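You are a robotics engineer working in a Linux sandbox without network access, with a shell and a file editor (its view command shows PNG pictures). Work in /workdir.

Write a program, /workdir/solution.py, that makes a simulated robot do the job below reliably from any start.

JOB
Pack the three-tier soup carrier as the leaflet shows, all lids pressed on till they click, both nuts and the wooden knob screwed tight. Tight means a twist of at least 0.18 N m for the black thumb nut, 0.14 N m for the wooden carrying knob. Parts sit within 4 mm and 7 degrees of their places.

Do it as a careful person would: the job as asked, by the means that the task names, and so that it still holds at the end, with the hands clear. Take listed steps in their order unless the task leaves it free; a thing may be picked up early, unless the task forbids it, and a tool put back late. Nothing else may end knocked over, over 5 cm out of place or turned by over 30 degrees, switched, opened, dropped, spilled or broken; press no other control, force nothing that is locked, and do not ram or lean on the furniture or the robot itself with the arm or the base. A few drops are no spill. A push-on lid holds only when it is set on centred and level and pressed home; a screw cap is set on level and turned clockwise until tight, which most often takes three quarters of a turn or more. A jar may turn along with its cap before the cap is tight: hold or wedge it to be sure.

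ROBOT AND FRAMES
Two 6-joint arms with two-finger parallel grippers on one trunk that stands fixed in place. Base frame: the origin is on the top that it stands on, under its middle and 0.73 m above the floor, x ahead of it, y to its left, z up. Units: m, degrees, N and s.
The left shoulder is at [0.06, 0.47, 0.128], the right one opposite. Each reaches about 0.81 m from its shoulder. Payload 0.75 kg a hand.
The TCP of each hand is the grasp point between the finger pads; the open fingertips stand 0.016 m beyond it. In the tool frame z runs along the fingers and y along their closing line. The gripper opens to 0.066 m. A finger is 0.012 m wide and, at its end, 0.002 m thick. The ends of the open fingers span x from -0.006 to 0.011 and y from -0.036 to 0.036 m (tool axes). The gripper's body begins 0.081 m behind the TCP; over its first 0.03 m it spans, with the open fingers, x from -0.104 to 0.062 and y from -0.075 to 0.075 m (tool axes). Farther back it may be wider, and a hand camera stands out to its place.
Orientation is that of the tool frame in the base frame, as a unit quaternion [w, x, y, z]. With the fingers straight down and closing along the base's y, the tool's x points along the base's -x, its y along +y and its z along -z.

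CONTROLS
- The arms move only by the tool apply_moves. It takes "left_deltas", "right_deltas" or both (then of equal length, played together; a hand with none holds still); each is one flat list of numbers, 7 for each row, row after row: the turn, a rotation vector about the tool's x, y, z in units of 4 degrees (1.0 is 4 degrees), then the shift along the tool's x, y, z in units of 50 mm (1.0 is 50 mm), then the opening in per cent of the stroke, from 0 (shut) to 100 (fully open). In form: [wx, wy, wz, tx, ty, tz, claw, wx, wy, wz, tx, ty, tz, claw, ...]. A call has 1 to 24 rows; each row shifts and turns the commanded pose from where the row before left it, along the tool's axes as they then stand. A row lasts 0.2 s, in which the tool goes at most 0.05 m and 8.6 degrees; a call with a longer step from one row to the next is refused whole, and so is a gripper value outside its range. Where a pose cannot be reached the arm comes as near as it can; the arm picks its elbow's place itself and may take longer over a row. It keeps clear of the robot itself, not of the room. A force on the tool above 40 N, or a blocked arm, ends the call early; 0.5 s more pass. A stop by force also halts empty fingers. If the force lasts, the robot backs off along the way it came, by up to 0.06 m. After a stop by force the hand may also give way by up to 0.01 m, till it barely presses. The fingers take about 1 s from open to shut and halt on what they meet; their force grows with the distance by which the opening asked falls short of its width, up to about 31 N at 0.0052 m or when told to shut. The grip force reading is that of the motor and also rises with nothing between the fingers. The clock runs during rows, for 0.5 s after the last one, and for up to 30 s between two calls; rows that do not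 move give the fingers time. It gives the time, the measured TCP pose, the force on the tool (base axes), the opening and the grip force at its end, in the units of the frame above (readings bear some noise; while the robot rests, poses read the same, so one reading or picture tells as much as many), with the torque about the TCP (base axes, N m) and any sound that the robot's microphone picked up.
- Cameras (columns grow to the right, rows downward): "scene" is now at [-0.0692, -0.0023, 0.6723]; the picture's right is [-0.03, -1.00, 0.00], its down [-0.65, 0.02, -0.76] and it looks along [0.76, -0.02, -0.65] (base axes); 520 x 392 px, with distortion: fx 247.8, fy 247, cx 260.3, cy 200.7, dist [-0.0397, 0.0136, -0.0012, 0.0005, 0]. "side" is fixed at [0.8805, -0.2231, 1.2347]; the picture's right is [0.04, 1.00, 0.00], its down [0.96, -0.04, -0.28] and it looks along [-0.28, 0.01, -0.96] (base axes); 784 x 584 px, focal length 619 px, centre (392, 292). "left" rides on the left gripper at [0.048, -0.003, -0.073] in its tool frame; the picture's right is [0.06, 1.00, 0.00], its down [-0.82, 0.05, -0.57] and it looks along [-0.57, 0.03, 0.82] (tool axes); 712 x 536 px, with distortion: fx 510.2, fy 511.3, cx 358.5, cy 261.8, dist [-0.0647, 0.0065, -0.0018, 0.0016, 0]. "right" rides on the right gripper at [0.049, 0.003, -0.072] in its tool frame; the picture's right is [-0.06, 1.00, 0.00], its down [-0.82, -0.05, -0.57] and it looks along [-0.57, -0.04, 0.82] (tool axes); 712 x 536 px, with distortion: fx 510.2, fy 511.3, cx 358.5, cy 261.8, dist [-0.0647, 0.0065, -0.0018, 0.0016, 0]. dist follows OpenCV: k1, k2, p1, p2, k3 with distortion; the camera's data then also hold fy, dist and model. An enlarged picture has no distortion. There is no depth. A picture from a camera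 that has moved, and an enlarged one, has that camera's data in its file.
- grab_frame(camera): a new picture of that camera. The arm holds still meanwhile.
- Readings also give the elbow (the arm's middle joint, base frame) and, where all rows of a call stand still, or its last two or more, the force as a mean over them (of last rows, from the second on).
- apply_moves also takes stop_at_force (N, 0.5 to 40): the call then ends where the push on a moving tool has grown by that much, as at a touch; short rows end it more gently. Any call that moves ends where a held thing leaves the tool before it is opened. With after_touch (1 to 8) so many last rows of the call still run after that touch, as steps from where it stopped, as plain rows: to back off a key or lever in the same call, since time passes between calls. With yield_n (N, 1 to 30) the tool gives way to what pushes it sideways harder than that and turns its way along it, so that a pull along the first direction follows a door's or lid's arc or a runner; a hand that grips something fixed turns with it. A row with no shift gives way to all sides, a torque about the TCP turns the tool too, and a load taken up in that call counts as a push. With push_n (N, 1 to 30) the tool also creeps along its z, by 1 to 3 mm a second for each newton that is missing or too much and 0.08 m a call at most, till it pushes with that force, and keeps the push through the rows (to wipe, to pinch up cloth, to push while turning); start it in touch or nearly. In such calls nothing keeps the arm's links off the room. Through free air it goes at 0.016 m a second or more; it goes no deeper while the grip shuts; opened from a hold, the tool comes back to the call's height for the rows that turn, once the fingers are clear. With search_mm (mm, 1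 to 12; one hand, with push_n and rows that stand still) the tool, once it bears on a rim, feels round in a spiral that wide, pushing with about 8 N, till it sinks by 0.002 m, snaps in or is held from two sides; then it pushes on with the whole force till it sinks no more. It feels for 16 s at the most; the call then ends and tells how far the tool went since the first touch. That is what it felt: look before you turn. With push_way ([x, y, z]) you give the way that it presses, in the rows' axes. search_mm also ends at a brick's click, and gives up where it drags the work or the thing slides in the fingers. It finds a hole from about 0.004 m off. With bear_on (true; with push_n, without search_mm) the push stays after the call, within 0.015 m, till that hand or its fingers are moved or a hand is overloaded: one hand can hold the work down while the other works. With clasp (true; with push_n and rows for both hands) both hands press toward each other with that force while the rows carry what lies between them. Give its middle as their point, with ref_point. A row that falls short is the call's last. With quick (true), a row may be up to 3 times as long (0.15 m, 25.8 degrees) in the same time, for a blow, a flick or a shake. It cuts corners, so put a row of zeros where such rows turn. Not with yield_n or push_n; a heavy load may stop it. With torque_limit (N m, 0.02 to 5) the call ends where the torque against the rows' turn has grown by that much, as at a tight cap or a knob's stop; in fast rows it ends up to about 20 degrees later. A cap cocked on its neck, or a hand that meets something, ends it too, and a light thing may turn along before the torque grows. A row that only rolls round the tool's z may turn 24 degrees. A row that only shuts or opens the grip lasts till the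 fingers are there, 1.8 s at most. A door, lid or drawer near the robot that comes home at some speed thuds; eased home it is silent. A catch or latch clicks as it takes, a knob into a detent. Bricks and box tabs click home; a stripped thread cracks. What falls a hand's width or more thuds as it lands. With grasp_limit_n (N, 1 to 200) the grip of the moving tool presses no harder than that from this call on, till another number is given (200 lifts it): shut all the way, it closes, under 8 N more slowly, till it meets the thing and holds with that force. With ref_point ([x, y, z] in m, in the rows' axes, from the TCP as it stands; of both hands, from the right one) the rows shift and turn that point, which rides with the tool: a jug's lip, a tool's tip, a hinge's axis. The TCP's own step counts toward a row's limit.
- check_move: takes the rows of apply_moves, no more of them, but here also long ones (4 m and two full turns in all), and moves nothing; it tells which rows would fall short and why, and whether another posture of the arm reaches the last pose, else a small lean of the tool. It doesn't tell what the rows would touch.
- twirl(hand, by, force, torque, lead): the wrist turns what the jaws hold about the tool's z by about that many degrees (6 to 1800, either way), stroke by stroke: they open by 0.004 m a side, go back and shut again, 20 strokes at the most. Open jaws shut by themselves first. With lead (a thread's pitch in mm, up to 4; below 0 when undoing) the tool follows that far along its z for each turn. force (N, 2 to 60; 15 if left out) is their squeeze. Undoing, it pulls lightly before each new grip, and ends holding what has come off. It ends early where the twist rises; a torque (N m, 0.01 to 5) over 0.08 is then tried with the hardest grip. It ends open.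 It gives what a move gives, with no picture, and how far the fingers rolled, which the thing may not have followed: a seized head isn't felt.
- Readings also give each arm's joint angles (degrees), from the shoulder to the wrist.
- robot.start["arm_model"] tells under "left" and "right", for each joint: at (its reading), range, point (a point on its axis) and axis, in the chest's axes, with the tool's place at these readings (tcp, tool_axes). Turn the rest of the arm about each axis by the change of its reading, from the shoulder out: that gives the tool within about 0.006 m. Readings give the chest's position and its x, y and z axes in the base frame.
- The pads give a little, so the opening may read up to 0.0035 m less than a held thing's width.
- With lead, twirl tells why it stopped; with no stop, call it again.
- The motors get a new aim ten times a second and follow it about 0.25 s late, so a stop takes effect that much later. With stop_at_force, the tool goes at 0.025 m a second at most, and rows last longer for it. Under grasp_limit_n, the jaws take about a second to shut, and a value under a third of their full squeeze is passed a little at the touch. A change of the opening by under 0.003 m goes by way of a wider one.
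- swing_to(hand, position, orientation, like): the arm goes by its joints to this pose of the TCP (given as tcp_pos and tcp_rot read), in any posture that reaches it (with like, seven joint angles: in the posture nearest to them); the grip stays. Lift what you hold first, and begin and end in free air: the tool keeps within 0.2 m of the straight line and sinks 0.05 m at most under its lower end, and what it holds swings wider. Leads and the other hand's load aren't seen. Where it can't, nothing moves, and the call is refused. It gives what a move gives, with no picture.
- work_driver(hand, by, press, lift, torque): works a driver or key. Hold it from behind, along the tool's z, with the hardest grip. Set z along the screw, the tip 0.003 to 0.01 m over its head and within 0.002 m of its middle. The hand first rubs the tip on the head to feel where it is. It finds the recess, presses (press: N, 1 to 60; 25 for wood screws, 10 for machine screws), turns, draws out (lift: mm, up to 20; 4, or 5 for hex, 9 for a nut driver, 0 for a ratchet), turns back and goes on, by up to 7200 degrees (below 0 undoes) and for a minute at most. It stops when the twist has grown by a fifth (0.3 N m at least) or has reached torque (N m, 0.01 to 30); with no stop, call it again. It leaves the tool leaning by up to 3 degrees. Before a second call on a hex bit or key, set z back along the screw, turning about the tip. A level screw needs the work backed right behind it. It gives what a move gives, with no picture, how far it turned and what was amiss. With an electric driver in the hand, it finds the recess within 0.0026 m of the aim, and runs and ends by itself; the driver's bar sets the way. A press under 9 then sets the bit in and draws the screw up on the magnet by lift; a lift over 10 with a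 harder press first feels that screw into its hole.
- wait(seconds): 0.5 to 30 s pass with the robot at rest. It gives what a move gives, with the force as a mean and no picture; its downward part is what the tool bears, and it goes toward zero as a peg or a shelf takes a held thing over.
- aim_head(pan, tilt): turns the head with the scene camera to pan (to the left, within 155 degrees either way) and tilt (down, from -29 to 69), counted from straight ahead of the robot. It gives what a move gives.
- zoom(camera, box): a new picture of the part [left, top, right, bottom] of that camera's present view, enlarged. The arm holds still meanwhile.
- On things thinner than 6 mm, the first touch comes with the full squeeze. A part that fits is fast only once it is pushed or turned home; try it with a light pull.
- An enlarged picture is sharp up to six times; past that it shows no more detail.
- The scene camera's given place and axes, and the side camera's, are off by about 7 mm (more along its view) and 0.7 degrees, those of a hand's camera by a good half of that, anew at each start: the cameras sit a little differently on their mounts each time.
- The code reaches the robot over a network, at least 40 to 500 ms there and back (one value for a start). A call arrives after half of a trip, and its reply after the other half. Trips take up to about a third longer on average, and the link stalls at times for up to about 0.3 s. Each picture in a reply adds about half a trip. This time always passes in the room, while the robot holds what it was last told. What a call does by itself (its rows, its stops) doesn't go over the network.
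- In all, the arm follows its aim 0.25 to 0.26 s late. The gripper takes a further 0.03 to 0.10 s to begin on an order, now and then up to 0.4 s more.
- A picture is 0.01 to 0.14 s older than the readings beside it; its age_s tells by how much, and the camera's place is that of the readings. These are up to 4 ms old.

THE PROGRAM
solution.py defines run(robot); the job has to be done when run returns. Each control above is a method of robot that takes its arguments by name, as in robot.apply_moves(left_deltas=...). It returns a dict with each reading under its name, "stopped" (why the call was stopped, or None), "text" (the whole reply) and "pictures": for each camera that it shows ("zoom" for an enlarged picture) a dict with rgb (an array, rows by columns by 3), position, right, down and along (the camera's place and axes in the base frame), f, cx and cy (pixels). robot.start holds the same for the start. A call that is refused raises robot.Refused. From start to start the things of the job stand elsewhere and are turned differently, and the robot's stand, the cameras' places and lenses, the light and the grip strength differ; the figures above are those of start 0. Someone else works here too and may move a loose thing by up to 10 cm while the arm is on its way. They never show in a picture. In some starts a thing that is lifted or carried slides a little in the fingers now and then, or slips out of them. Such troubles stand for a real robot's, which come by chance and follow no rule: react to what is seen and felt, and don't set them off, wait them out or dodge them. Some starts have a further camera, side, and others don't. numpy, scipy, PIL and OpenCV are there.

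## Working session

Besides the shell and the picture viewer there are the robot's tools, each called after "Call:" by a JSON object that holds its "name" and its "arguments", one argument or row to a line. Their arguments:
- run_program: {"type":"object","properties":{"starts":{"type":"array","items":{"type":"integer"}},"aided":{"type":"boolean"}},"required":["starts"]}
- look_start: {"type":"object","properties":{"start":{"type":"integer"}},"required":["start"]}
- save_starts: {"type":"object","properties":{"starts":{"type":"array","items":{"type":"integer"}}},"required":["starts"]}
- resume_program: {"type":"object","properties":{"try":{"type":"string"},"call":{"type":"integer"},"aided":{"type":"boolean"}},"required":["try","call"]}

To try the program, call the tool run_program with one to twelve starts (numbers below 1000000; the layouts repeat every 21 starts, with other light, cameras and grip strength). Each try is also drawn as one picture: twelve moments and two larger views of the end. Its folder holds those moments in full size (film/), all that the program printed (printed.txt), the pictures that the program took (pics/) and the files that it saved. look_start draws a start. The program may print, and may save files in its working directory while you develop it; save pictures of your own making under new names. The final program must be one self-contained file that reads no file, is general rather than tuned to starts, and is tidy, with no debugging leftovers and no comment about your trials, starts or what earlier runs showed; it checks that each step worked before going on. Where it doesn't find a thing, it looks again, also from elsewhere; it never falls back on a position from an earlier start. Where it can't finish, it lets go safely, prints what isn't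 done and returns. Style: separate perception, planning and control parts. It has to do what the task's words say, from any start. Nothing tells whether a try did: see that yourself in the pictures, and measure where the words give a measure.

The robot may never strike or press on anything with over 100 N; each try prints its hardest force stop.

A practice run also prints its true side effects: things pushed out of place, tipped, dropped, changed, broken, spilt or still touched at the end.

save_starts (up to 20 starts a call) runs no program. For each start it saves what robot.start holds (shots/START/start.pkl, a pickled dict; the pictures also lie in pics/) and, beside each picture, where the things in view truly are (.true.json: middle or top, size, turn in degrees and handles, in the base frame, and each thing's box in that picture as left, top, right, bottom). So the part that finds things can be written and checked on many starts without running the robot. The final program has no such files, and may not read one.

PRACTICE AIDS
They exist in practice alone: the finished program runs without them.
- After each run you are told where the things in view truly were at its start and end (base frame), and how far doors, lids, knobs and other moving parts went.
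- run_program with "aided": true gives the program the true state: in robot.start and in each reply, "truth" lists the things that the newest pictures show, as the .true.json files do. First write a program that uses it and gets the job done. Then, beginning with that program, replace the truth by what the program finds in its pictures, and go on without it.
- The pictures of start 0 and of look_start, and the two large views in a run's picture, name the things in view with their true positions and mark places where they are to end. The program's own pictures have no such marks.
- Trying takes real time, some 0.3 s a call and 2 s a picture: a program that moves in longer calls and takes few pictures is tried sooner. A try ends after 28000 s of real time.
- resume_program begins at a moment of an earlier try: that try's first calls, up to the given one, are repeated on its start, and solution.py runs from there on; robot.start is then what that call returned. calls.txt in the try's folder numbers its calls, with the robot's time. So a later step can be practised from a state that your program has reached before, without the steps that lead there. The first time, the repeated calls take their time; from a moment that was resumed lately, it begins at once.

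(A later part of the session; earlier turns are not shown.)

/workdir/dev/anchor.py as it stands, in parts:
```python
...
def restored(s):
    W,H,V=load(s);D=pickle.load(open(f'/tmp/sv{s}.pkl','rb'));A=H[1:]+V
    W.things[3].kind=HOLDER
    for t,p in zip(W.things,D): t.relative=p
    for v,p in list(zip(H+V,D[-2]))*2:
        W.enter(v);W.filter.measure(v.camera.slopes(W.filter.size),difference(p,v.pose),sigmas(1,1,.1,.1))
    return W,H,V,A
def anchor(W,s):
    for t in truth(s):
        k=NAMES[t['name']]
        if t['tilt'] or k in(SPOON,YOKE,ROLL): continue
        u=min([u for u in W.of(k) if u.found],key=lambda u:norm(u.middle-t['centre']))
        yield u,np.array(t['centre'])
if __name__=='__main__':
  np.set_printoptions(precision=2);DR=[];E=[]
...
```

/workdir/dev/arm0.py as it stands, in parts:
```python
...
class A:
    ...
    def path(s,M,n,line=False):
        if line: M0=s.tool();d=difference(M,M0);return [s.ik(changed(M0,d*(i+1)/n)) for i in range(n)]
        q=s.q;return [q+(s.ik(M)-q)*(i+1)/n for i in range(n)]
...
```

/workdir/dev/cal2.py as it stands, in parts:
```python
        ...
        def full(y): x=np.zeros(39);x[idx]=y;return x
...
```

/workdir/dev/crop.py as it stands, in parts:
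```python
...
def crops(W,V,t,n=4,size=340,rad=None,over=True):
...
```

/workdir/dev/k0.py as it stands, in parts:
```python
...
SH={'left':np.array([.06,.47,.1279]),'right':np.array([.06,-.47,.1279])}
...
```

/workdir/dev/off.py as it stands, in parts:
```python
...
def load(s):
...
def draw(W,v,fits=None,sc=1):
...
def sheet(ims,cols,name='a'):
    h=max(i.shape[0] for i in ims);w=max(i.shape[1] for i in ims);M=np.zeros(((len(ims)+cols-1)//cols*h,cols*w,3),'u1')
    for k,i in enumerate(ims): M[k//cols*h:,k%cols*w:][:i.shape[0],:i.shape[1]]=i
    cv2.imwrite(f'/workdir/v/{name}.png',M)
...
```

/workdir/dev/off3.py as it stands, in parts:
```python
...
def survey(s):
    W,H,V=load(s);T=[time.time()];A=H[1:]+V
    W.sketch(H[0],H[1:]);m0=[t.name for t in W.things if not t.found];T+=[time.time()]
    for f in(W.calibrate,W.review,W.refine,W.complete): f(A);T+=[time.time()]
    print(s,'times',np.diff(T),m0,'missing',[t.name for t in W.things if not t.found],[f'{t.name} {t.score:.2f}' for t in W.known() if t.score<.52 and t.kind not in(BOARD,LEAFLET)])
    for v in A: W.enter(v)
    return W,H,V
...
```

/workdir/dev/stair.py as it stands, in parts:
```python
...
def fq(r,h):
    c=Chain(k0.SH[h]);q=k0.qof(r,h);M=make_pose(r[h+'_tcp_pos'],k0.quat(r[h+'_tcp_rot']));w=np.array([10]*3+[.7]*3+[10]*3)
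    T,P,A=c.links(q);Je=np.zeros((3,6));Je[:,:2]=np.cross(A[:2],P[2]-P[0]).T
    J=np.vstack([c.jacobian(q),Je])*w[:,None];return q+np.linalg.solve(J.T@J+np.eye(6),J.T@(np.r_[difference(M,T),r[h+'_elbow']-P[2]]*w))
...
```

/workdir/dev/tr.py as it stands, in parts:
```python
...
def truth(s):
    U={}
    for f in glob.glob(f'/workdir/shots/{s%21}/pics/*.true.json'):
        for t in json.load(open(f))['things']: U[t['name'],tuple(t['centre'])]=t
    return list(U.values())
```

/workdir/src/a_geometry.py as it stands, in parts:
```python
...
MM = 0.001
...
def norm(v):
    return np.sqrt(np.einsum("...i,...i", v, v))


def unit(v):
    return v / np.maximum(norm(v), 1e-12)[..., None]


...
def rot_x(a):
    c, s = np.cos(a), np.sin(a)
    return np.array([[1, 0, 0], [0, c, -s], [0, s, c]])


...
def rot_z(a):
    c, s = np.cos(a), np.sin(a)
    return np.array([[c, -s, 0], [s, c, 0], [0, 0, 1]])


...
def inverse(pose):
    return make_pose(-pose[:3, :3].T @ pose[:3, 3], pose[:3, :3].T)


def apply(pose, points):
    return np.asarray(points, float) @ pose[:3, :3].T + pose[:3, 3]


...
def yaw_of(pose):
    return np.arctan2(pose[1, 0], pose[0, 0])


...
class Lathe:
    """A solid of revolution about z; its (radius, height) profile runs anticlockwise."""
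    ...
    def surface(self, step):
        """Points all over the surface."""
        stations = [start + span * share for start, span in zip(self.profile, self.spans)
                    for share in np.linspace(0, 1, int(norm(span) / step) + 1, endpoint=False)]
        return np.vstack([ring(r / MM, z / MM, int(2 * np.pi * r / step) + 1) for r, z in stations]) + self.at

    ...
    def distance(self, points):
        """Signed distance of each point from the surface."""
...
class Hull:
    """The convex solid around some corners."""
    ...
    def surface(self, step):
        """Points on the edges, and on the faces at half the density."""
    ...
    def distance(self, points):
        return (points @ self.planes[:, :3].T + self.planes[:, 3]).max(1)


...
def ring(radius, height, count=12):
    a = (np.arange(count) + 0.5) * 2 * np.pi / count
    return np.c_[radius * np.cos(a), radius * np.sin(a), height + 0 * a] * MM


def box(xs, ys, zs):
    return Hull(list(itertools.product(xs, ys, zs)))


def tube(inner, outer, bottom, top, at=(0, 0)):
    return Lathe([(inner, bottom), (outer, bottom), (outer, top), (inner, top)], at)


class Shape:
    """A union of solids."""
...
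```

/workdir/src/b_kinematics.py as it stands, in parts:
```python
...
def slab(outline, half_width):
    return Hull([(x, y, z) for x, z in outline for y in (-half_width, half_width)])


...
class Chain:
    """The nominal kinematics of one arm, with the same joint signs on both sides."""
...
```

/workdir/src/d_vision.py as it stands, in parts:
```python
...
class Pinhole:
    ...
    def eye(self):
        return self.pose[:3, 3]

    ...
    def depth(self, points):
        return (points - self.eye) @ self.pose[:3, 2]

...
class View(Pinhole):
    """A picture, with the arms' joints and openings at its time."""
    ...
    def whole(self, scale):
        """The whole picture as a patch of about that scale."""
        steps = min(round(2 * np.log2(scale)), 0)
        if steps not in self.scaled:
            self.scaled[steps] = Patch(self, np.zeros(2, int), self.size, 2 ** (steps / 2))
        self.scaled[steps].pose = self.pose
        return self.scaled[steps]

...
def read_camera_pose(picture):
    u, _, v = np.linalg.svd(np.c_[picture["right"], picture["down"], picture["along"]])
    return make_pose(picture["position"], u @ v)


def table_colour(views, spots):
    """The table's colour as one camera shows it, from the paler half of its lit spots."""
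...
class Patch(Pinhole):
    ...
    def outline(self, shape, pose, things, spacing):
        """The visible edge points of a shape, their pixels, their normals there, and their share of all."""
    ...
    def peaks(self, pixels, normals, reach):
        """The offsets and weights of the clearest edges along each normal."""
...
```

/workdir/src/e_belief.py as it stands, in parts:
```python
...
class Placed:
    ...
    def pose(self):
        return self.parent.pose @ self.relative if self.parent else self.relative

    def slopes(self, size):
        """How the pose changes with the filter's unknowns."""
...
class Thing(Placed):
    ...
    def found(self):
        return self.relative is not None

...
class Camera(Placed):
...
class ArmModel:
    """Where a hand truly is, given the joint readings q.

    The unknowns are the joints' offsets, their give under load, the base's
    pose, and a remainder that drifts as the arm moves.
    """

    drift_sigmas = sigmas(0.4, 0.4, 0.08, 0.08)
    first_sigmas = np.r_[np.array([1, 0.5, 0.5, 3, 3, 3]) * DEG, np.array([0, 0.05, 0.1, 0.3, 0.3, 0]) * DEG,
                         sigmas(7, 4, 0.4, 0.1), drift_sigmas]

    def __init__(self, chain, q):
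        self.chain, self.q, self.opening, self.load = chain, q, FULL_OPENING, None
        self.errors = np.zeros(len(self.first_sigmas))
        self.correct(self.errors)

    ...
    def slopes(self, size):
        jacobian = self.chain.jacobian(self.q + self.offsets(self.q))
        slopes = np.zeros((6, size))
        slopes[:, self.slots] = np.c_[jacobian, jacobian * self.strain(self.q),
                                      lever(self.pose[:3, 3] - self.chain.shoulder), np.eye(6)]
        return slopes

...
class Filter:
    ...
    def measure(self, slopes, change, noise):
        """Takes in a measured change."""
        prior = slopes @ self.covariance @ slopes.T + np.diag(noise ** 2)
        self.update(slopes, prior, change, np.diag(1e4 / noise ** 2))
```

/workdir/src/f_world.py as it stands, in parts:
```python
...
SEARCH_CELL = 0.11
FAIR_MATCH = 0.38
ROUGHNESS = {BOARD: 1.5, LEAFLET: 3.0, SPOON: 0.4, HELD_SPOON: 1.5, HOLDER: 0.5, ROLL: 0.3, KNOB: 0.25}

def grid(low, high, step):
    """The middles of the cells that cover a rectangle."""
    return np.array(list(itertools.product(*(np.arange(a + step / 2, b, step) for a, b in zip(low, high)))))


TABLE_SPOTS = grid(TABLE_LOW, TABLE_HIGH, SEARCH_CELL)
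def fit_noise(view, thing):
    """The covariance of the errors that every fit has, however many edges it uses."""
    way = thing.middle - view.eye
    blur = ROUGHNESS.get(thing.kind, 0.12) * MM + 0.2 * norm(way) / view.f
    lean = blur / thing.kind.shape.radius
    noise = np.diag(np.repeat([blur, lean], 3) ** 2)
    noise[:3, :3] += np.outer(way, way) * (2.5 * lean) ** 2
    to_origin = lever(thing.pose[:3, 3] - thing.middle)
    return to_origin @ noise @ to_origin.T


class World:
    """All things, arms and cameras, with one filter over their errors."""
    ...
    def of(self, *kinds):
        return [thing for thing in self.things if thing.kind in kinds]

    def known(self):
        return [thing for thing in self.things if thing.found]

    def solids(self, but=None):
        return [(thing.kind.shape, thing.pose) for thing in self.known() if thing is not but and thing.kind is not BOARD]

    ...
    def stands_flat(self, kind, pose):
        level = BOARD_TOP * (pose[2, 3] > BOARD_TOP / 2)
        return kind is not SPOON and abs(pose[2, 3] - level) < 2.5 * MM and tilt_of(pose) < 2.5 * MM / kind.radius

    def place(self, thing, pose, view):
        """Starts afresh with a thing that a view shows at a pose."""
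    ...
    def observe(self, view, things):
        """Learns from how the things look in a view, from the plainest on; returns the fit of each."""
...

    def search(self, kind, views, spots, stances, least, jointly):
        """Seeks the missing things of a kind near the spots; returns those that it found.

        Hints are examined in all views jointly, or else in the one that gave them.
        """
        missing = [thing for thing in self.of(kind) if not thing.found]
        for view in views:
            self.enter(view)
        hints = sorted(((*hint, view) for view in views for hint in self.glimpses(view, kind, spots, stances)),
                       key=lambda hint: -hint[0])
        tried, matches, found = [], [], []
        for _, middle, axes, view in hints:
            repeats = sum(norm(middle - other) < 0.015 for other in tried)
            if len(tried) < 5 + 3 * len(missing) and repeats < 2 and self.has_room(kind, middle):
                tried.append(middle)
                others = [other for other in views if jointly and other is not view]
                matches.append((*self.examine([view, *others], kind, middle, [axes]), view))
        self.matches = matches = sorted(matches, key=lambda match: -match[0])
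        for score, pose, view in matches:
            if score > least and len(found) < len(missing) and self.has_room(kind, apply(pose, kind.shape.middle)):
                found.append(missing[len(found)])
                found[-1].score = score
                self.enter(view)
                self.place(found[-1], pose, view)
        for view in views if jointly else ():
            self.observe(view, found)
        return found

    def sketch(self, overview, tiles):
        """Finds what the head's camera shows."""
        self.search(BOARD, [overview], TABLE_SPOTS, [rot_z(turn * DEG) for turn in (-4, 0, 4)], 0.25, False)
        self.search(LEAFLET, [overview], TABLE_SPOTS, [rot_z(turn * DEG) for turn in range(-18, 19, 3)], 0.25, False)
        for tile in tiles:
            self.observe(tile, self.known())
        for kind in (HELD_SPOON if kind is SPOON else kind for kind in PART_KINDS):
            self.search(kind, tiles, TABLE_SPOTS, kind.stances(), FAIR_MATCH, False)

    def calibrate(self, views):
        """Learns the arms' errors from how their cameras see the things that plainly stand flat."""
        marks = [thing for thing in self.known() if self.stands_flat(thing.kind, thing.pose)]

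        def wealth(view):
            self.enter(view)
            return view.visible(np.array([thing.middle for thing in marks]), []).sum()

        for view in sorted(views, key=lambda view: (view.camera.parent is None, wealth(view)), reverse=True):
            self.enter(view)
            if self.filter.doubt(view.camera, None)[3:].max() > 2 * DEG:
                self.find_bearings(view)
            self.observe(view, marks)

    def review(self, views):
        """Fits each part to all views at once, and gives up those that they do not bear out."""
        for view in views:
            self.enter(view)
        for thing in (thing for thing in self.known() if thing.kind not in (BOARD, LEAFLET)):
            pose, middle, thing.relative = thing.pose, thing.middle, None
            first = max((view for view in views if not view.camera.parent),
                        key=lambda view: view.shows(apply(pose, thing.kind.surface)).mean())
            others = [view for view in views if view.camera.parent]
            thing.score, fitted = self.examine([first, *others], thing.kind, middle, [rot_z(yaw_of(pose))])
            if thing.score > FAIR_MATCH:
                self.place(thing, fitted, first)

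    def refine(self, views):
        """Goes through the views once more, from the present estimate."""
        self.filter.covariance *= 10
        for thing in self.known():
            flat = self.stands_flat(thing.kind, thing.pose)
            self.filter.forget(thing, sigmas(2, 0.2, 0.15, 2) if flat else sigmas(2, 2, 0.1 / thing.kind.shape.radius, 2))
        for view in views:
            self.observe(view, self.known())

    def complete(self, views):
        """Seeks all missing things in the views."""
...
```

```bash
cd /workdir && sed -i 's/drift_sigmas = sigmas(0.4, 0.4, 0.08, 0.08)/drift_sigmas = sigmas(0.2, 0.2, 0.04, 0.04)/' src/e_belief.py && sed -i 's/self.filter.covariance \*= 10/self.filter.covariance *= 5/' src/f_world.py && cat > dev/dims2.py <<'EOF'
from anchor import *
from collections import defaultdict
def collect(R,W,v,things):
    p=v.whole(1)
    for t in things:
        P,px,n,_=p.outline(t.kind.shape,t.pose,W.solids(t),4)
        if len(P)<5: continue
        o,w=p.peaks(px,n,3);b=np.argmax(w*np.exp(-o**2/4),1);o,w=o[np.arange(len(o)),b],w[np.arange(len(o)),b]
        pull=np.c_[n*p.f,-np.sum(n*(px-p.centre),1)]@p.pose[:3,:3].T/p.depth(P)[:,None]@t.pose[:3,:3]*MM;L=apply(inverse(t.pose),P)
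        S=t.kind.shape.solids;si=np.argmin([abs(x.distance(L)) for x in S],0)
        for l,g,oo,ww,i in zip(L,pull,o,w,si):
            x=S[i]
            if isinstance(x,Lathe):
                l=l-x.at;d=norm(x.profile-[norm(l[:2]),l[2]]);j=d.argmin()
                key=(t.name,tuple(abs(x.at[:2]/MM).round().astype(int).tolist()),tuple((x.profile[j]/MM).round(1).tolist()),'side'*int(d[j]>1e-5));R[key].append([g[:2]@unit(l[:2]),g[2],0,oo,ww])
            else:
                c=(x.low+x.high)/2;on=abs(abs(l-c)-(x.high-c))<1e-5
                R[t.name,i,tuple(((x.high-c)/MM).round(1).tolist()),'top' if l[2]>c[2] else 'low'].append([*(g*np.sign(l-c)*on),oo,ww])
    v.scaled={}
def report(R,least=150):
    for k,a in sorted(R.items(),key=str):
        a=np.array(a);x=np.zeros(3)
        if len(a)<least: continue
        for i in range(10): w=a[:,4]*np.exp(-(a[:,3]-a[:,:3]@x)**2/1.5);x=np.linalg.solve(a[:,:3].T*w@a[:,:3]+np.eye(3)*(5+w.sum()*.01),a[:,:3].T*w@a[:,3])
        print(*k,len(a),f'w{w.mean():.2f}',x[:2+isinstance(k[1],int)].round(2).tolist())
if __name__=='__main__':
  R=defaultdict(list)
  for s in(1,2,3,7,8,10,11,13):
    W,H,V,A=restored(s);W.refine(A)
    P=list(anchor(W,s));a=np.array([u.middle for u,c in P]);b=np.array([c for u,c in P]);a[:,2]=b[:,2]=0
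    Q=Rotation.align_vectors(a-a.mean(0),b-b.mean(0))[0];b=Q.apply(b-b.mean(0))+a.mean(0)
    W.refine([])
    for (u,_),c in zip(P,b): W.filter.measure(u.slopes(W.filter.size)[:2],(c-u.middle)[:2],np.full(2,.0003))
    for v in A: W.observe(v,W.known())
    for v in V:
        F=W.observe(v,W.known());collect(R,W,v,[t for t in F if F[t].good and (W.stands_flat(t.kind,t.pose) or t.kind in(YOKE,SPOON))])
  report(R)
EOF
python dev/dims2.py
```

```text
blue tin (0, 0) (0.0, 5.0) side 584 w0.57 [0.45, -0.6]
blue tin (0, 0) (56.5, 4.4) side 430 w0.63 [0.15, -0.75]
blue tin (0, 0) (57.3, 5.0)  1465 w0.54 [-0.2, 1.54]
blue tin (0, 0) (57.3, 5.0) side 201 w0.38 [-0.33, 0.0]
blue tin (0, 0) (57.3, 50.0)  2919 w0.64 [0.22, 0.29]
blue tin (0, 0) (60.5, 4.4)  1087 w0.53 [-0.26, 0.16]
blue tin (0, 0) (60.5, 50.0)  3061 w0.66 [-0.76, 0.14]
blue tin (0, 0) (60.5, 50.0) side 311 w0.46 [-0.72, -0.0]
blue tin (74, 0) (10.3, 37.0)  359 w0.64 [0.13, 0.12]
blue tin (74, 0) (10.3, 41.7)  963 w0.65 [-0.29, -0.28]
blue tin (74, 0) (7.4, 37.0)  340 w0.63 [-0.14, -0.18]
blue tin (74, 0) (7.4, 41.7)  762 w0.67 [0.07, -0.2]
blue tin 5 (57.5, 1.2, 9.7) low 223 w0.61 [-0.66, 0.15]
blue tin 5 (57.5, 1.2, 9.7) top 1991 w0.62 [-0.25, -0.02]
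blue tin 6 (1.2, 57.5, 9.7) low 219 w0.53 [0.19, -0.5]
blue tin 6 (1.2, 57.5, 9.7) top 1746 w0.66 [0.02, -0.29]
board 0 (165.0, 165.0, 4.5) low 4410 w0.51 [-0.91, -0.23]
board 0 (165.0, 165.0, 4.5) top 17682 w0.65 [-0.07, -0.02]
frame (0, 0) (85.0, 0.0)  240 w0.41 [-0.41, 0.5]
frame (0, 0) (85.0, 8.0)  6742 w0.60 [0.21, -0.12]
frame (0, 0) (85.0, 8.0) side 660 w0.51 [0.12, -0.26]
frame (0, 0) (86.0, 1.0)  3444 w0.42 [-0.36, 0.42]
frame (0, 0) (86.0, 7.0)  5432 w0.61 [-0.09, -0.12]
frame (74, 0) (2.8, 170.0)  304 w0.30 [-0.33, 0.09]
frame (74, 0) (2.8, 170.0) side 221 w0.66 [-0.11, 0.0]
frame (74, 0) (2.8, 187.0)  519 w0.35 [-0.69, -0.01]
frame (74, 0) (2.8, 187.0) side 223 w0.59 [-0.11, 0.0]
frame (74, 0) (5.0, 170.0)  509 w0.47 [0.2, -0.08]
frame (74, 0) (5.0, 170.0) side 3440 w0.70 [0.31, 0.0]
frame (74, 0) (5.0, 8.0)  152 w0.57 [0.11, -0.15]
frame (74, 0) (5.0, 8.0) side 4153 w0.66 [0.17, -0.0]
frame 3 (10.0, 5.5, 17.0) low 690 w0.60 [-0.02, -0.02]
frame 3 (10.0, 5.5, 17.0) top 1271 w0.56 [0.06, 0.09]
frame 4 (7.4, 2.9, 0.1) low 276 w0.62 [-0.05, -0.14]
frame 4 (7.4, 2.9, 0.1) top 511 w0.68 [-0.26, -0.24]
green tin (0, 0) (0.0, 5.0) side 594 w0.40 [0.15, -0.28]
green tin (0, 0) (56.5, 4.4) side 688 w0.38 [-0.15, -0.06]
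green tin (0, 0) (57.3, 5.0)  853 w0.51 [-0.04, 1.39]
green tin (0, 0) (57.3, 5.0) side 194 w0.35 [-1.14, -0.0]
green tin (0, 0) (57.3, 50.0)  2594 w0.66 [0.26, 0.32]
green tin (0, 0) (60.5, 4.4)  1325 w0.41 [-0.35, -0.21]
green tin (0, 0) (60.5, 50.0)  2738 w0.68 [-0.67, 0.1]
green tin (0, 0) (60.5, 50.0) side 296 w0.52 [-0.94, 0.0]
green tin (0, 39) (10.8, 16.0)  646 w0.76 [0.08, 0.05]
green tin (0, 39) (14.0, 16.0)  850 w0.76 [-0.43, 0.15]
green tin (28, 0) (22.3, 10.2)  1445 w0.60 [0.29, -0.35]
green tin (28, 0) (22.3, 5.0)  196 w0.31 [-0.2, 0.05]
green tin (28, 0) (25.4, 10.2)  1617 w0.78 [-0.37, 0.02]
green tin (74, 0) (10.3, 37.0)  320 w0.65 [0.23, -0.13]
green tin (74, 0) (10.3, 41.7)  793 w0.67 [-0.23, -0.51]
green tin (74, 0) (7.4, 37.0)  245 w0.65 [-0.33, -0.24]
green tin (74, 0) (7.4, 41.7)  617 w0.74 [-0.04, -0.57]
knob (0, 0) (13.0, 0.0)  313 w0.47 [-0.07, -0.18]
knob (0, 0) (15.9, 31.0)  1311 w0.66 [0.08, -0.07]
knob (0, 0) (18.0, 12.2)  231 w0.64 [-0.26, -0.1]
knob (0, 0) (18.0, 12.2) side 281 w0.70 [-0.18, -0.13]
knob (0, 0) (19.0, 24.0)  356 w0.65 [-0.29, -0.47]
knob (0, 0) (19.0, 24.0) side 204 w0.76 [-0.1, -0.08]
leaflet 0 (75.2, 210.0, 130.5) low 2139 w0.28 [0.0, 0.06]
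leaflet 0 (75.2, 210.0, 130.5) top 334 w0.23 [0.0, 0.21]
leaflet 1 (95.0, 210.0, 1.5) low 2098 w0.40 [-0.4, 0.8]
leaflet 1 (95.0, 210.0, 1.5) top 7967 w0.54 [0.51, 0.9]
nut (0, 0) (13.6, 0.0)  248 w0.73 [0.04, -0.36]
nut (0, 0) (13.6, 14.4)  1314 w0.64 [-0.46, 0.2]
nut (0, 0) (14.4, 1.0)  390 w0.62 [-0.53, -0.2]
nut (0, 0) (14.4, 1.0) side 203 w0.78 [-0.24, -0.1]
nut (0, 0) (14.4, 13.4)  390 w0.78 [-0.3, -0.44]
nut (0, 0) (14.4, 13.4) side 224 w0.83 [-0.11, -0.3]
nut (0, 0) (3.0, 14.4)  738 w0.75 [-0.08, 0.45]
phial (0, 0) (10.0, 26.9)  519 w0.78 [-0.39, -0.34]
phial (0, 0) (10.0, 26.9) side 155 w0.81 [-0.49, -0.0]
phial (0, 0) (10.0, 37.0)  931 w0.56 [-0.4, -0.16]
phial (0, 0) (10.0, 37.0) side 173 w0.81 [-0.33, -0.39]
phial (0, 0) (9.0, 38.0)  961 w0.59 [0.07, -0.41]
phial (0, 0) (9.4, 0.0)  486 w0.41 [-0.33, 0.23]
phial (0, 0) (9.4, 0.0) side 447 w0.51 [-0.45, 0.0]
phial (0, 0) (9.4, 26.9) side 303 w0.57 [-0.64, -0.0]
pot lid (0, 0) (23.1, 15.2)  2598 w0.67 [0.12, -0.11]
pot lid (0, 0) (24.6, 0.0)  1338 w0.70 [-0.45, -0.2]
pot lid (0, 0) (24.6, 0.0) side 208 w0.69 [-0.38, 0.0]
pot lid (0, 0) (24.6, 13.4)  773 w0.76 [-0.07, -0.15]
pot lid (0, 0) (24.6, 13.4) side 259 w0.73 [-0.09, -0.09]
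pot (0, 0) (17.9, 20.5)  836 w0.38 [0.45, -0.24]
pot (0, 0) (17.9, 20.5) side 466 w0.51 [-0.3, 0.0]
pot (0, 0) (17.9, 29.4)  1960 w0.87 [-0.14, -0.27]
pot (0, 0) (21.1, 0.0)  1133 w0.40 [-0.23, 0.88]
pot (0, 0) (21.1, 0.0) side 348 w0.47 [-0.1, -0.0]
pot (0, 0) (21.1, 29.4)  2310 w0.68 [-0.01, -0.28]
pot (0, 0) (21.1, 29.4) side 170 w0.57 [-0.11, 0.0]
red tin (0, 0) (57.3, 5.0) side 201 w0.59 [-0.34, 0.0]
red tin (0, 0) (57.3, 50.0)  2653 w0.59 [0.16, 0.31]
red tin (0, 0) (57.4, 31.0)  1288 w0.34 [-1.06, 0.3]
red tin (0, 0) (60.5, 4.4)  1141 w0.68 [-0.47, -0.0]
red tin (0, 0) (60.5, 50.0)  2793 w0.64 [-0.46, -0.05]
red tin (0, 0) (60.5, 50.0) side 330 w0.52 [-0.49, 0.0]
red tin (74, 0) (10.3, 37.0)  327 w0.50 [-0.21, -0.2]
red tin (74, 0) (10.3, 41.7)  809 w0.54 [-0.25, -0.13]
red tin (74, 0) (7.4, 37.0)  283 w0.56 [0.06, -0.2]
red tin (74, 0) (7.4, 41.7)  638 w0.58 [0.08, -0.11]
roll (0, 0) (12.0, 27.5)  355 w0.69 [0.54, -0.57]
roll (0, 0) (14.6, 0.0)  270 w0.33 [0.08, 0.0]
roll (0, 0) (17.1, 21.0)  1048 w0.64 [0.04, -0.19]
roll (0, 0) (17.1, 21.0) side 357 w0.69 [0.32, 0.17]
roll (0, 0) (18.9, 5.0)  1753 w0.56 [-0.44, -0.9]
roll (0, 0) (18.9, 5.0) side 361 w0.55 [0.06, -0.37]
roll (0, 0) (19.5, 13.0)  1011 w0.62 [-0.22, 0.3]
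roll (0, 0) (19.5, 13.0) side 537 w0.63 [0.19, 0.4]
spoon in its holder 0 (10.0, 5.5, 17.0) low 799 w0.50 [0.11, 0.07]
spoon in its holder 0 (10.0, 5.5, 17.0) top 964 w0.53 [0.12, 0.09]
spoon 0 (6.0, 1.5, 52.0) low 455 w0.43 [-0.26, -0.18]
spoon 0 (6.0, 1.5, 52.0) top 1234 w0.55 [-0.23, -0.09]
spoon 1 (15.9, 2.2, 22.1) low 297 w0.55 [0.04, 0.18]
spoon 1 (15.9, 2.2, 22.1) top 374 w0.64 [0.07, -0.21]
steel lid (0, 0) (13.0, 24.2)  824 w0.63 [0.37, -0.31]
steel lid (0, 0) (14.0, 23.2)  815 w0.60 [-0.43, 0.52]
steel lid (0, 0) (14.0, 23.2) side 163 w0.85 [-0.11, -0.04]
steel lid (0, 0) (14.0, 7.1)  426 w0.84 [-0.2, 0.59]
steel lid (0, 0) (56.4, 0.0)  307 w0.54 [-0.83, 0.03]
steel lid (0, 0) (60.3, 5.0)  1656 w0.74 [-0.2, 0.61]
steel lid (0, 0) (60.3, 7.1)  3595 w0.72 [0.11, -0.54]
yoke (0, 0) (2.8, 17.0)  533 w0.28 [-0.66, -0.44]
yoke (0, 0) (2.8, 4.3) side 151 w0.71 [0.03, 0.0]
yoke (74, 0) (4.2, 4.2)  476 w0.76 [-0.24, 0.39]
yoke (74, 0) (4.2, 4.3)  969 w0.78 [-0.34, 0.1]
yoke 0 (88.0, 12.0, 2.2) low 2432 w0.56 [-0.14, -0.62]
yoke 0 (88.0, 12.0, 2.2) top 5122 w0.76 [-0.02, -0.01]
```

```bash
cd /workdir && cat > src/c_parts.py <<'EOF'
from b_kinematics import *

# -----------------------------------------------------------------------------
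# The kinds of things on the table, each drawn with its foot at the origin
# -----------------------------------------------------------------------------

ROD_X = 74
SOCKET_Y = -73.9
BOARD_TOP = 0.009
BOARD_HALF = np.array([0.165, 0.165])


class Kind:
    """What things of one kind have in common.

    paints: colours, each with points of the surface that show it.
    period: the turn after which the thing looks the same; 0 if it is round.
    foot: the radius of the face that it stands on, if that is round.
    match: how well pictures must match for such a thing to count as found.
    """

    def __init__(self, name, count, solids, paints, period=0.0, foot=0.0, mass=0.02, match=0.42):
        self.name, self.count, self.period, self.foot = name, count, period, foot * MM
        self.mass, self.match = mass, match
        self.shape = Shape(*solids)
        self.paints = {colour: np.vstack(points) for colour, points in paints.items()}
        self.radius = self.shape.high[:2].max()
        self.height = self.shape.high[2]
        self.surface = self.shape.surface(self.shape.radius / 8)
        self.bulk = Shape(tube(0, foot + 3, -5, self.height / MM)) if foot else self.shape

    def stances(self, toppled=False):
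        """The axes with which such a thing may stand, or else lie."""
        if toppled:
            turns = np.arange(0, 2 * np.pi, 0.009 / self.shape.radius)
            return [rot_z(turn) @ rot_x(np.pi / 2) for turn in turns] + [rot_x(np.pi)]
        return [rot_z(turn) for turn in ([0] if self.foot else np.arange(0, self.period, 0.009 / self.radius))]


def tin(name, colour, fittings, mass, **paints):
    body = Lathe([(0, 0), (56, 0), (56.3, 4.4), (60, 4.4), (60, 50.1), (57.5, 50.1), (57.5, 6), (0, 6)])
    ears = [solid for x in (1, -1) for solid in (tube(7.4, 10.1, 37, 41.4, (x * ROD_X, 0)),
                                                 box((x * 59.5, x * 65), (-4, 4), (37, 41.4)))]
    paints = {colour: [ring(60, 16), ring(60, 30)], "grey": [ring(57.5, 44)], **paints}
    return Kind(name, 1, [body, *ears, *fittings], paints, np.pi, 56, mass, match=0.3)


def strip(start, end):
    return np.linspace(start, end, 8) * MM


FRAME = Kind("frame", 1, [
    Lathe([(0, 0), (85, 0), (85.8, 1), (85.8, 7), (85, 8), (0, 8)]),
    *(Lathe([(0, 8), (5.2, 8), (5.2, 170), (2.7, 170), (2.7, 187), (0, 187)], (x, 0)) for x in (ROD_X, -ROD_X)),
    box((-10, 10), (SOCKET_Y - 5.5, SOCKET_Y + 5.5), (8, 42)),
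    box((-7.2, 7.2), (SOCKET_Y - 2.8, SOCKET_Y + 2.8), (41.9, 42.01))],
    {"steel": [ring(30, 8), ring(60, 8)]}, 2 * np.pi, 85, 1.4)
BLUE_TIN = tin("blue tin", "blue", [box((-57.6, 57.6), (-1.1, 1.1), (5, 24.4)),
                                    box((-1.1, 1.1), (-57.6, 57.6), (5, 24.4))], 0.15)
GREEN_TIN = tin("green tin", "green", [*(tube(22.5, 25, 5, 10.1, (x, 0)) for x in (28, -28)),
                                       *(tube(11, 13.5, 5, 16, (0, y)) for y in (39, -39))], 0.15)
RED_TIN = tin("red tin", "red", [tube(0, 57.6, 7, 31)], 0.3, yellow=[ring(20, 31), ring(42, 31)])
STEEL_LID = Kind("steel lid", 1, [
    Lathe([(0, 0), (56, 0), (56, 5.2), (60.2, 5.2), (60.2, 7), (13.8, 7), (13.8, 24), (0, 24)])],
    {"steel": [ring(35, 7), ring(52, 7)], "black": [ring(13.8, 16), ring(7, 24)]}, foot=56, mass=0.1)
YOKE = Kind("yoke", 1, [
    box((-88, 88), (-12, 12), (0, 4.2)), tube(0, 2.7, 4.2, 17),
    *(tube(0, 4, 4.1, 4.21, (x, 0)) for x in (ROD_X, -ROD_X))],
    {"steel": [strip((-62, y, 4.2), (62, y, 4.2)) for y in (-6, 6)]}, np.pi, mass=0.08, match=0.48)
SPOON = Kind("spoon", 1, [
    box((-5.9, 5.9), (-1.5, 1.5), (0, 104)),
    Hull([(r * x * 16, y, 125 + r * z * 22.3) for x, z, _ in ring(1000, 0, 24)
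          for r, y in ((1, 0), (0.7, 2.2), (0.7, -2.2))])],
    {"grey": [strip((0, y, 115), (0, y, 138)) for y in (-2.2, 2.2)]}, np.pi, match=0.55)
POT_LID = Kind("pot lid", 2, [Lathe([(0, 0), (24.3, 0), (24.4, 13.3), (23.2, 15.1), (0, 15.1)])],
               {"orange": [ring(10, 15.1), ring(19, 15.1), ring(24.4, 8)]}, foot=24.3)
POT = Kind("pot", 2, [Lathe([(0, 0), (21, 0), (21, 29.1), (17.9, 29.1), (17.9, 20.5), (0, 20.5)])],
           {"white": [ring(21, 23), ring(19.5, 29.1)], "chutney": [ring(9, 20.5)]}, foot=21, mass=0.04)
ROLL = Kind("roll", 4, [Lathe([(0, 0), (14.6, 0), (18.5, 4.3), (19.4, 13), (17.2, 21), (12.4, 27), (0, 30)])],
            {"crust": [ring(17.2, 21), ring(12.4, 27), ring(5, 29)]}, foot=16, match=0.48)
KNOB = Kind("knob", 1, [Lathe([(0, 0), (13, 0), (17.8, 12), (18.8, 23.6), (16, 31), (9, 33.8), (0, 33.8)])],
            {"brown": [ring(18.2, 16), ring(17.4, 27.5), ring(8, 33.8)]}, foot=13)
PHIAL = Kind("phial", 2, [Lathe([(0, 0), (9, 0), (9, 26.7), (9.6, 26.7), (9.6, 37), (9, 37.7), (0, 37.7)])],
             {"yellow": [ring(9, 10), ring(9, 20)], "black": [ring(9.6, 32), ring(5, 37.7)]}, foot=9, match=0.35)
NUT = Kind("nut", 2, [Lathe([(3, 0), (13.3, 0), (14.1, 1), (14.1, 13.2), (13.2, 14.4), (3, 14.4)])],
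           {"black": [ring(14.1, 7), ring(10, 14.4)]}, foot=13.5)
PART_KINDS = (FRAME, BLUE_TIN, GREEN_TIN, RED_TIN, STEEL_LID, YOKE, SPOON, POT_LID, POT, ROLL, KNOB, PHIAL, NUT)

BOARD = Kind("board", 2, [box((-165, 165), (-165, 165), (0, 9))],
             {"wood": [strip((-150, y, 9), (150, y, 9)) for y in (-150, -75, 0, 75, 150)]}, np.pi, match=0.25)
LEAFLET = Kind("leaflet", 1, [
    slab([(0, 3), (-3.5, 1), (-147, 262), (-150.5, 260)], 210), box((-190, 0), (-210, 210), (0, 3)),
    *(Hull([(x, y + side, z) for x, z in ((-5, 3), (-180, 3), (-127, 220)) for side in (-1.5, 1.5)])
      for y in (-125, 125))],
    {"grey": [strip((x, -200, 3), (x, 200, 3)) for x in (-30, -90)]}, 2 * np.pi, match=0.25)
HOLDER = Kind("spoon holder", 1, [box((-10, 10), (-5.5, 5.5), (0, 34))],
              {"brown": [strip((-7, y, 6), (7, y, 28)) for y in (-5.5, 5.5)]}, np.pi)
HELD_SPOON = Kind("spoon holder", 1, [*HOLDER.shape.solids, *SPOON.shape.solids],
                  {colour: [points] for kind in (HOLDER, SPOON) for colour, points in kind.paints.items()},
                  np.pi, match=0.3)
EOF
python - <<'EOF'
import re
s=open('/workdir/src/f_world.py').read()
s=s.replace("FAIR_MATCH = 0.38\n","").replace(", FAIR_MATCH, ",", ").replace(", 0.25, False",", False").replace("thing.score > FAIR_MATCH","thing.score > thing.kind.match").replace("stances, least, jointly","stances, jointly").replace("score > least","score > kind.match")
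s=s.replace("(2.5 * lean) ** 2","(1.5 * lean) ** 2")
s=s.replace('''            self.observe(view, marks)
''','''            self.observe(view, marks)
        self.refine(views, marks)
''')
s=s.replace('''    def refine(self, views):''','''    def refine(self, views, things):''').replace('''*= 5
        for thing in self.known():''','''*= 5
        for thing in things:''').replace('''            self.observe(view, self.known())

    def complete''','''            self.observe(view, things)

    def complete''').replace('''                self.place(thing, fitted, first)
''','''                self.place(thing, fitted, first)
        self.refine(views, self.known())
''')
open('/workdir/src/f_world.py','w').write(s)
s=open('/workdir/dev/off3.py').read().replace("W.refine,","")
open('/workdir/dev/off3.py','w').write(s)
EOF
(python dev/off3.py 0 1 2 3 7 > /tmp/o1 2>&1 & python dev/off3.py 8 9 10 11 13 > /tmp/o2 2>&1; wait); cat /tmp/o1 /tmp/o2
```

```text
0 times [23.4  6.3  5.4  4.2] ['spoon', 'nut'] missing [] ['spoon holder 0.43', 'red tin 0.51']
  scale% 0.17 [ 3.3 -7.1 -0.1] rms [0.6 0.4 0.3] ['roll [ 0.7 -0.4  0.4] 17/0']
1 times [30.4  8.1  6.6  0.1] ['spoon'] missing [] ['spoon holder 0.45']
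  scale% 0.05 [ 6.6 -3.3 -0.1] rms [0.5 0.3 0.2] []
2 times [31.   8.9  7.5  0.1] ['spoon'] missing [] ['spoon holder 0.46']
  scale% 0.17 [-1.1  3.1 -0.1] rms [0.5 0.5 0.3] []
3 times [38.2 10.   7.5  5.9] ['spoon', 'nut'] missing [] ['spoon holder 0.51', 'nut 0.46']
  scale% 0.23 [-2.6 -3.5 -0.2] rms [0.4 0.5 0.4] []
7 times [37.7  9.5  8.3  0.2] ['spoon'] missing [] ['spoon holder 0.47', 'green tin 0.51']
  scale% 0.04 [ 0.  -3.3 -0. ] rms [0.6 0.2 0.4] ['roll [-0.2 -0.   0.6] 4/16']
8 times [24.4  6.4  5.6 16.3] ['spoon', 'phial'] missing [] ['blue tin 0.52']
  scale% 0.14 [ 0.4 -5.2 -0.1] rms [0.5 0.4 0.5] ['yoke [-0.4  0.8  1.4] 3/0']
9 times [35.9  7.8  7.   0.1] ['spoon'] missing [] ['spoon holder 0.48', 'pot 0.51']
  scale% 0.12 [ 0.8  1.5 -0.1] rms [0.6 0.3 0.3] ['spoon [ 2.   0.8 -0.3] 1/2']
10 times [31.7 12.9  9.4  0.1] ['spoon'] missing [] ['spoon holder 0.46']
  scale% 0.17 [ 2.2  6.7 -0.1] rms [0.7 0.4 0.3] ['spoon [ 2.   0.7 -0.1] 1/2']
11 times [35.9 10.3  6.6 19.1] ['spoon', 'roll', 'phial'] missing [] ['spoon holder 0.45', 'blue tin 0.42', 'phial 0.50']
  scale% 0.19 [-5.3 -7.5 -0.2] rms [0.6 0.5 0.4] []
13 times [33.8  8.   6.6  4.2] ['spoon', 'phial'] missing [] ['spoon holder 0.43', 'nut 0.51']
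  scale% 0.16 [ 4.1  1.1 -0.1] rms [0.6 0.4 0.3] []
```

```bash
cd /workdir
cat > /tmp/t.py <<'EOF'
import sys;sys.path.insert(0,'/workdir/dev')
from off3 import *
for s in range(21):
    st=pickle.load(open(f'/workdir/shots/{s}/start.pkl','rb'))
    arms={h:ArmModel(Chain(k0.SH[h]),fq(st,h)) for h in SIDES};c=Camera('scene',read_camera_pose(st['pictures']['scene']));W=World(arms,{'scene':c})
    v=View(st['pictures']['scene'],c,{h:(fq(st,h),.066) for h in SIDES});g=grid([.3,-.5],[.7,.5],.01);c.table_colour=table_colour([v],np.c_[g,0*g[:,0]])
    W.search(BOARD,[v],TABLE_SPOTS,[np.eye(3)],False);W.search(LEAFLET,[v],TABLE_SPOTS[TABLE_SPOTS[:,0]<.45],[rot_z(t*DEG) for t in range(-15,16,3)],False)
    T={t['name']:t for t in truth(s)};f=lambda n:'%4d %4d %4d'%(*np.array(T[n]['centre'][:2])*1e3,T[n]['yaw'])
    B=sorted([(b.pose[:2,3]*1e3).round() for b in W.of(BOARD) if b.found],key=lambda p:p[1]);L=W.of(LEAFLET)[0]
    print(s,'gap',[int(b[1]-165*np.sign(b[1])) for b in B],'bx',[int(b[0]-165) for b in B],'leaf',L.found and ((L.pose[:2,3]*1e3).round().tolist(),round(yaw_of(L.pose)/DEG)),'F',f('carrier frame'),'B',f('blue tin'),'G',f('green tin'),'R',f('red soup tin'))
EOF
python /tmp/t.py
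```

```text
0 gap [-160, 117] bx [356, 359] leaf ([302.0, -0.0], -5) F  510  -50   90 B  445 -410   90 G  630 -450 -112 R  372  348  -65
1 gap [-184, 68] bx [297, 318] leaf ([305.0, -3.0], 0) F  457  -67   88 B  358 -437  163 G  561 -420   90 R  316  367 -119
2 gap [-123, 128] bx [309, 301] leaf ([281.0, 26.0], 2) F  420   -7 -165 B  370 -437  -88 G  604 -408  -60 R  321  367   57
3 gap [-174, 108] bx [299, 364] leaf ([312.0, -66.0], -6) F  510  -50   90 B  385 -475  102 G  634 -449 -107 R  347  279  175
4 gap [-187, 84] bx [327, 309] leaf ([289.0, -20.0], -3) F  531  -65  -84 B  326 -458  -29 G  613 -442   72 R  354  353  -44
5 gap [-124, 123] bx [306, 308] leaf ([264.0, 77.0], 6) F  472   -6   88 B  350 -396  -92 G  557 -438   -9 R  383  415 -174
6 gap [-128, 139] bx [301, 297] leaf ([262.0, 53.0], 5) F  415  -15   -4 B  342 -394 -128 G  557 -437 -171 R  380  437 -175
7 gap [-180, 69] bx [362, 365] leaf ([306.0, -45.0], 0) F  516  -37   96 B  445 -410   90 G  645 -452  -24 R  445  308   90
8 gap [-181, 68] bx [353, 369] leaf ([296.0, -88.0], -5) F  510  -50   90 B  405 -498   87 G  630 -427   17 R  394  317   75
9 gap [-117, 124] bx [355, 358] leaf ([324.0, 47.0], 1) F  520   12   90 B  348 -362  156 G  655 -427 -178 R  377  387   83
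10 gap [-171, 66] bx [360, 347] leaf ([302.0, 11.0], 8) F  519  -50   -5 B  447 -468   41 G  650 -496  177 R  391  340 -100
11 gap [-104, 165] bx [346, 340] leaf ([310.0, 74.0], 0) F  510   50   90 B  450 -336   90 G  674 -387   93 R  396  463    4
12 gap [-186, 83] bx [385, 369] leaf ([329.0, 12.0], 6) F  548  -64   90 B  461 -502   78 G  675 -446  -57 R  375  340 -138
13 gap [-185, 75] bx [317, 307] leaf ([301.0, -52.0], 0) F  411  -37  -92 B  360 -485  -35 G  598 -481  170 R  327  349 -149
14 gap [-75, 175] bx [318, 320] leaf ([272.0, 83.0], 1) F  460   50   90 B  395 -310   90 G  615 -296   90 R  448  473  -87
15 gap [-191, 64] bx [290, 306] leaf ([280.0, -78.0], 3) F  468  -40   92 B  326 -414 -137 G  554 -429    9 R  325  289  -82
16 gap [-112, 138] bx [319, 319] leaf ([260.0, 84.0], 0) F  413  -12   92 B  381 -438  106 G  589 -391  168 R  409  388  102
17 gap [-73, 187] bx [302, 290] leaf ([257.0, 76.0], -2) F  460   50   90 B  359 -303   80 G  589 -329    8 R  290  411   15
18 gap [-134, 110] bx [266, 286] leaf ([279.0, 32.0], -3) F  460    0   90 B  401 -363   91 G  580 -461  126 R  354  403  -70
19 gap [-116, 136] bx [265, 308] leaf ([264.0, 43.0], 3) F  460    0   90 B  360 -440  -60 G  626 -416   47 R  338  388  137
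20 gap [-137, 127] bx [371, 364] leaf ([321.0, -27.0], -7) F  542    4  -77 B  419 -438   -5 G  606 -385   87 R  367  404  -68
```

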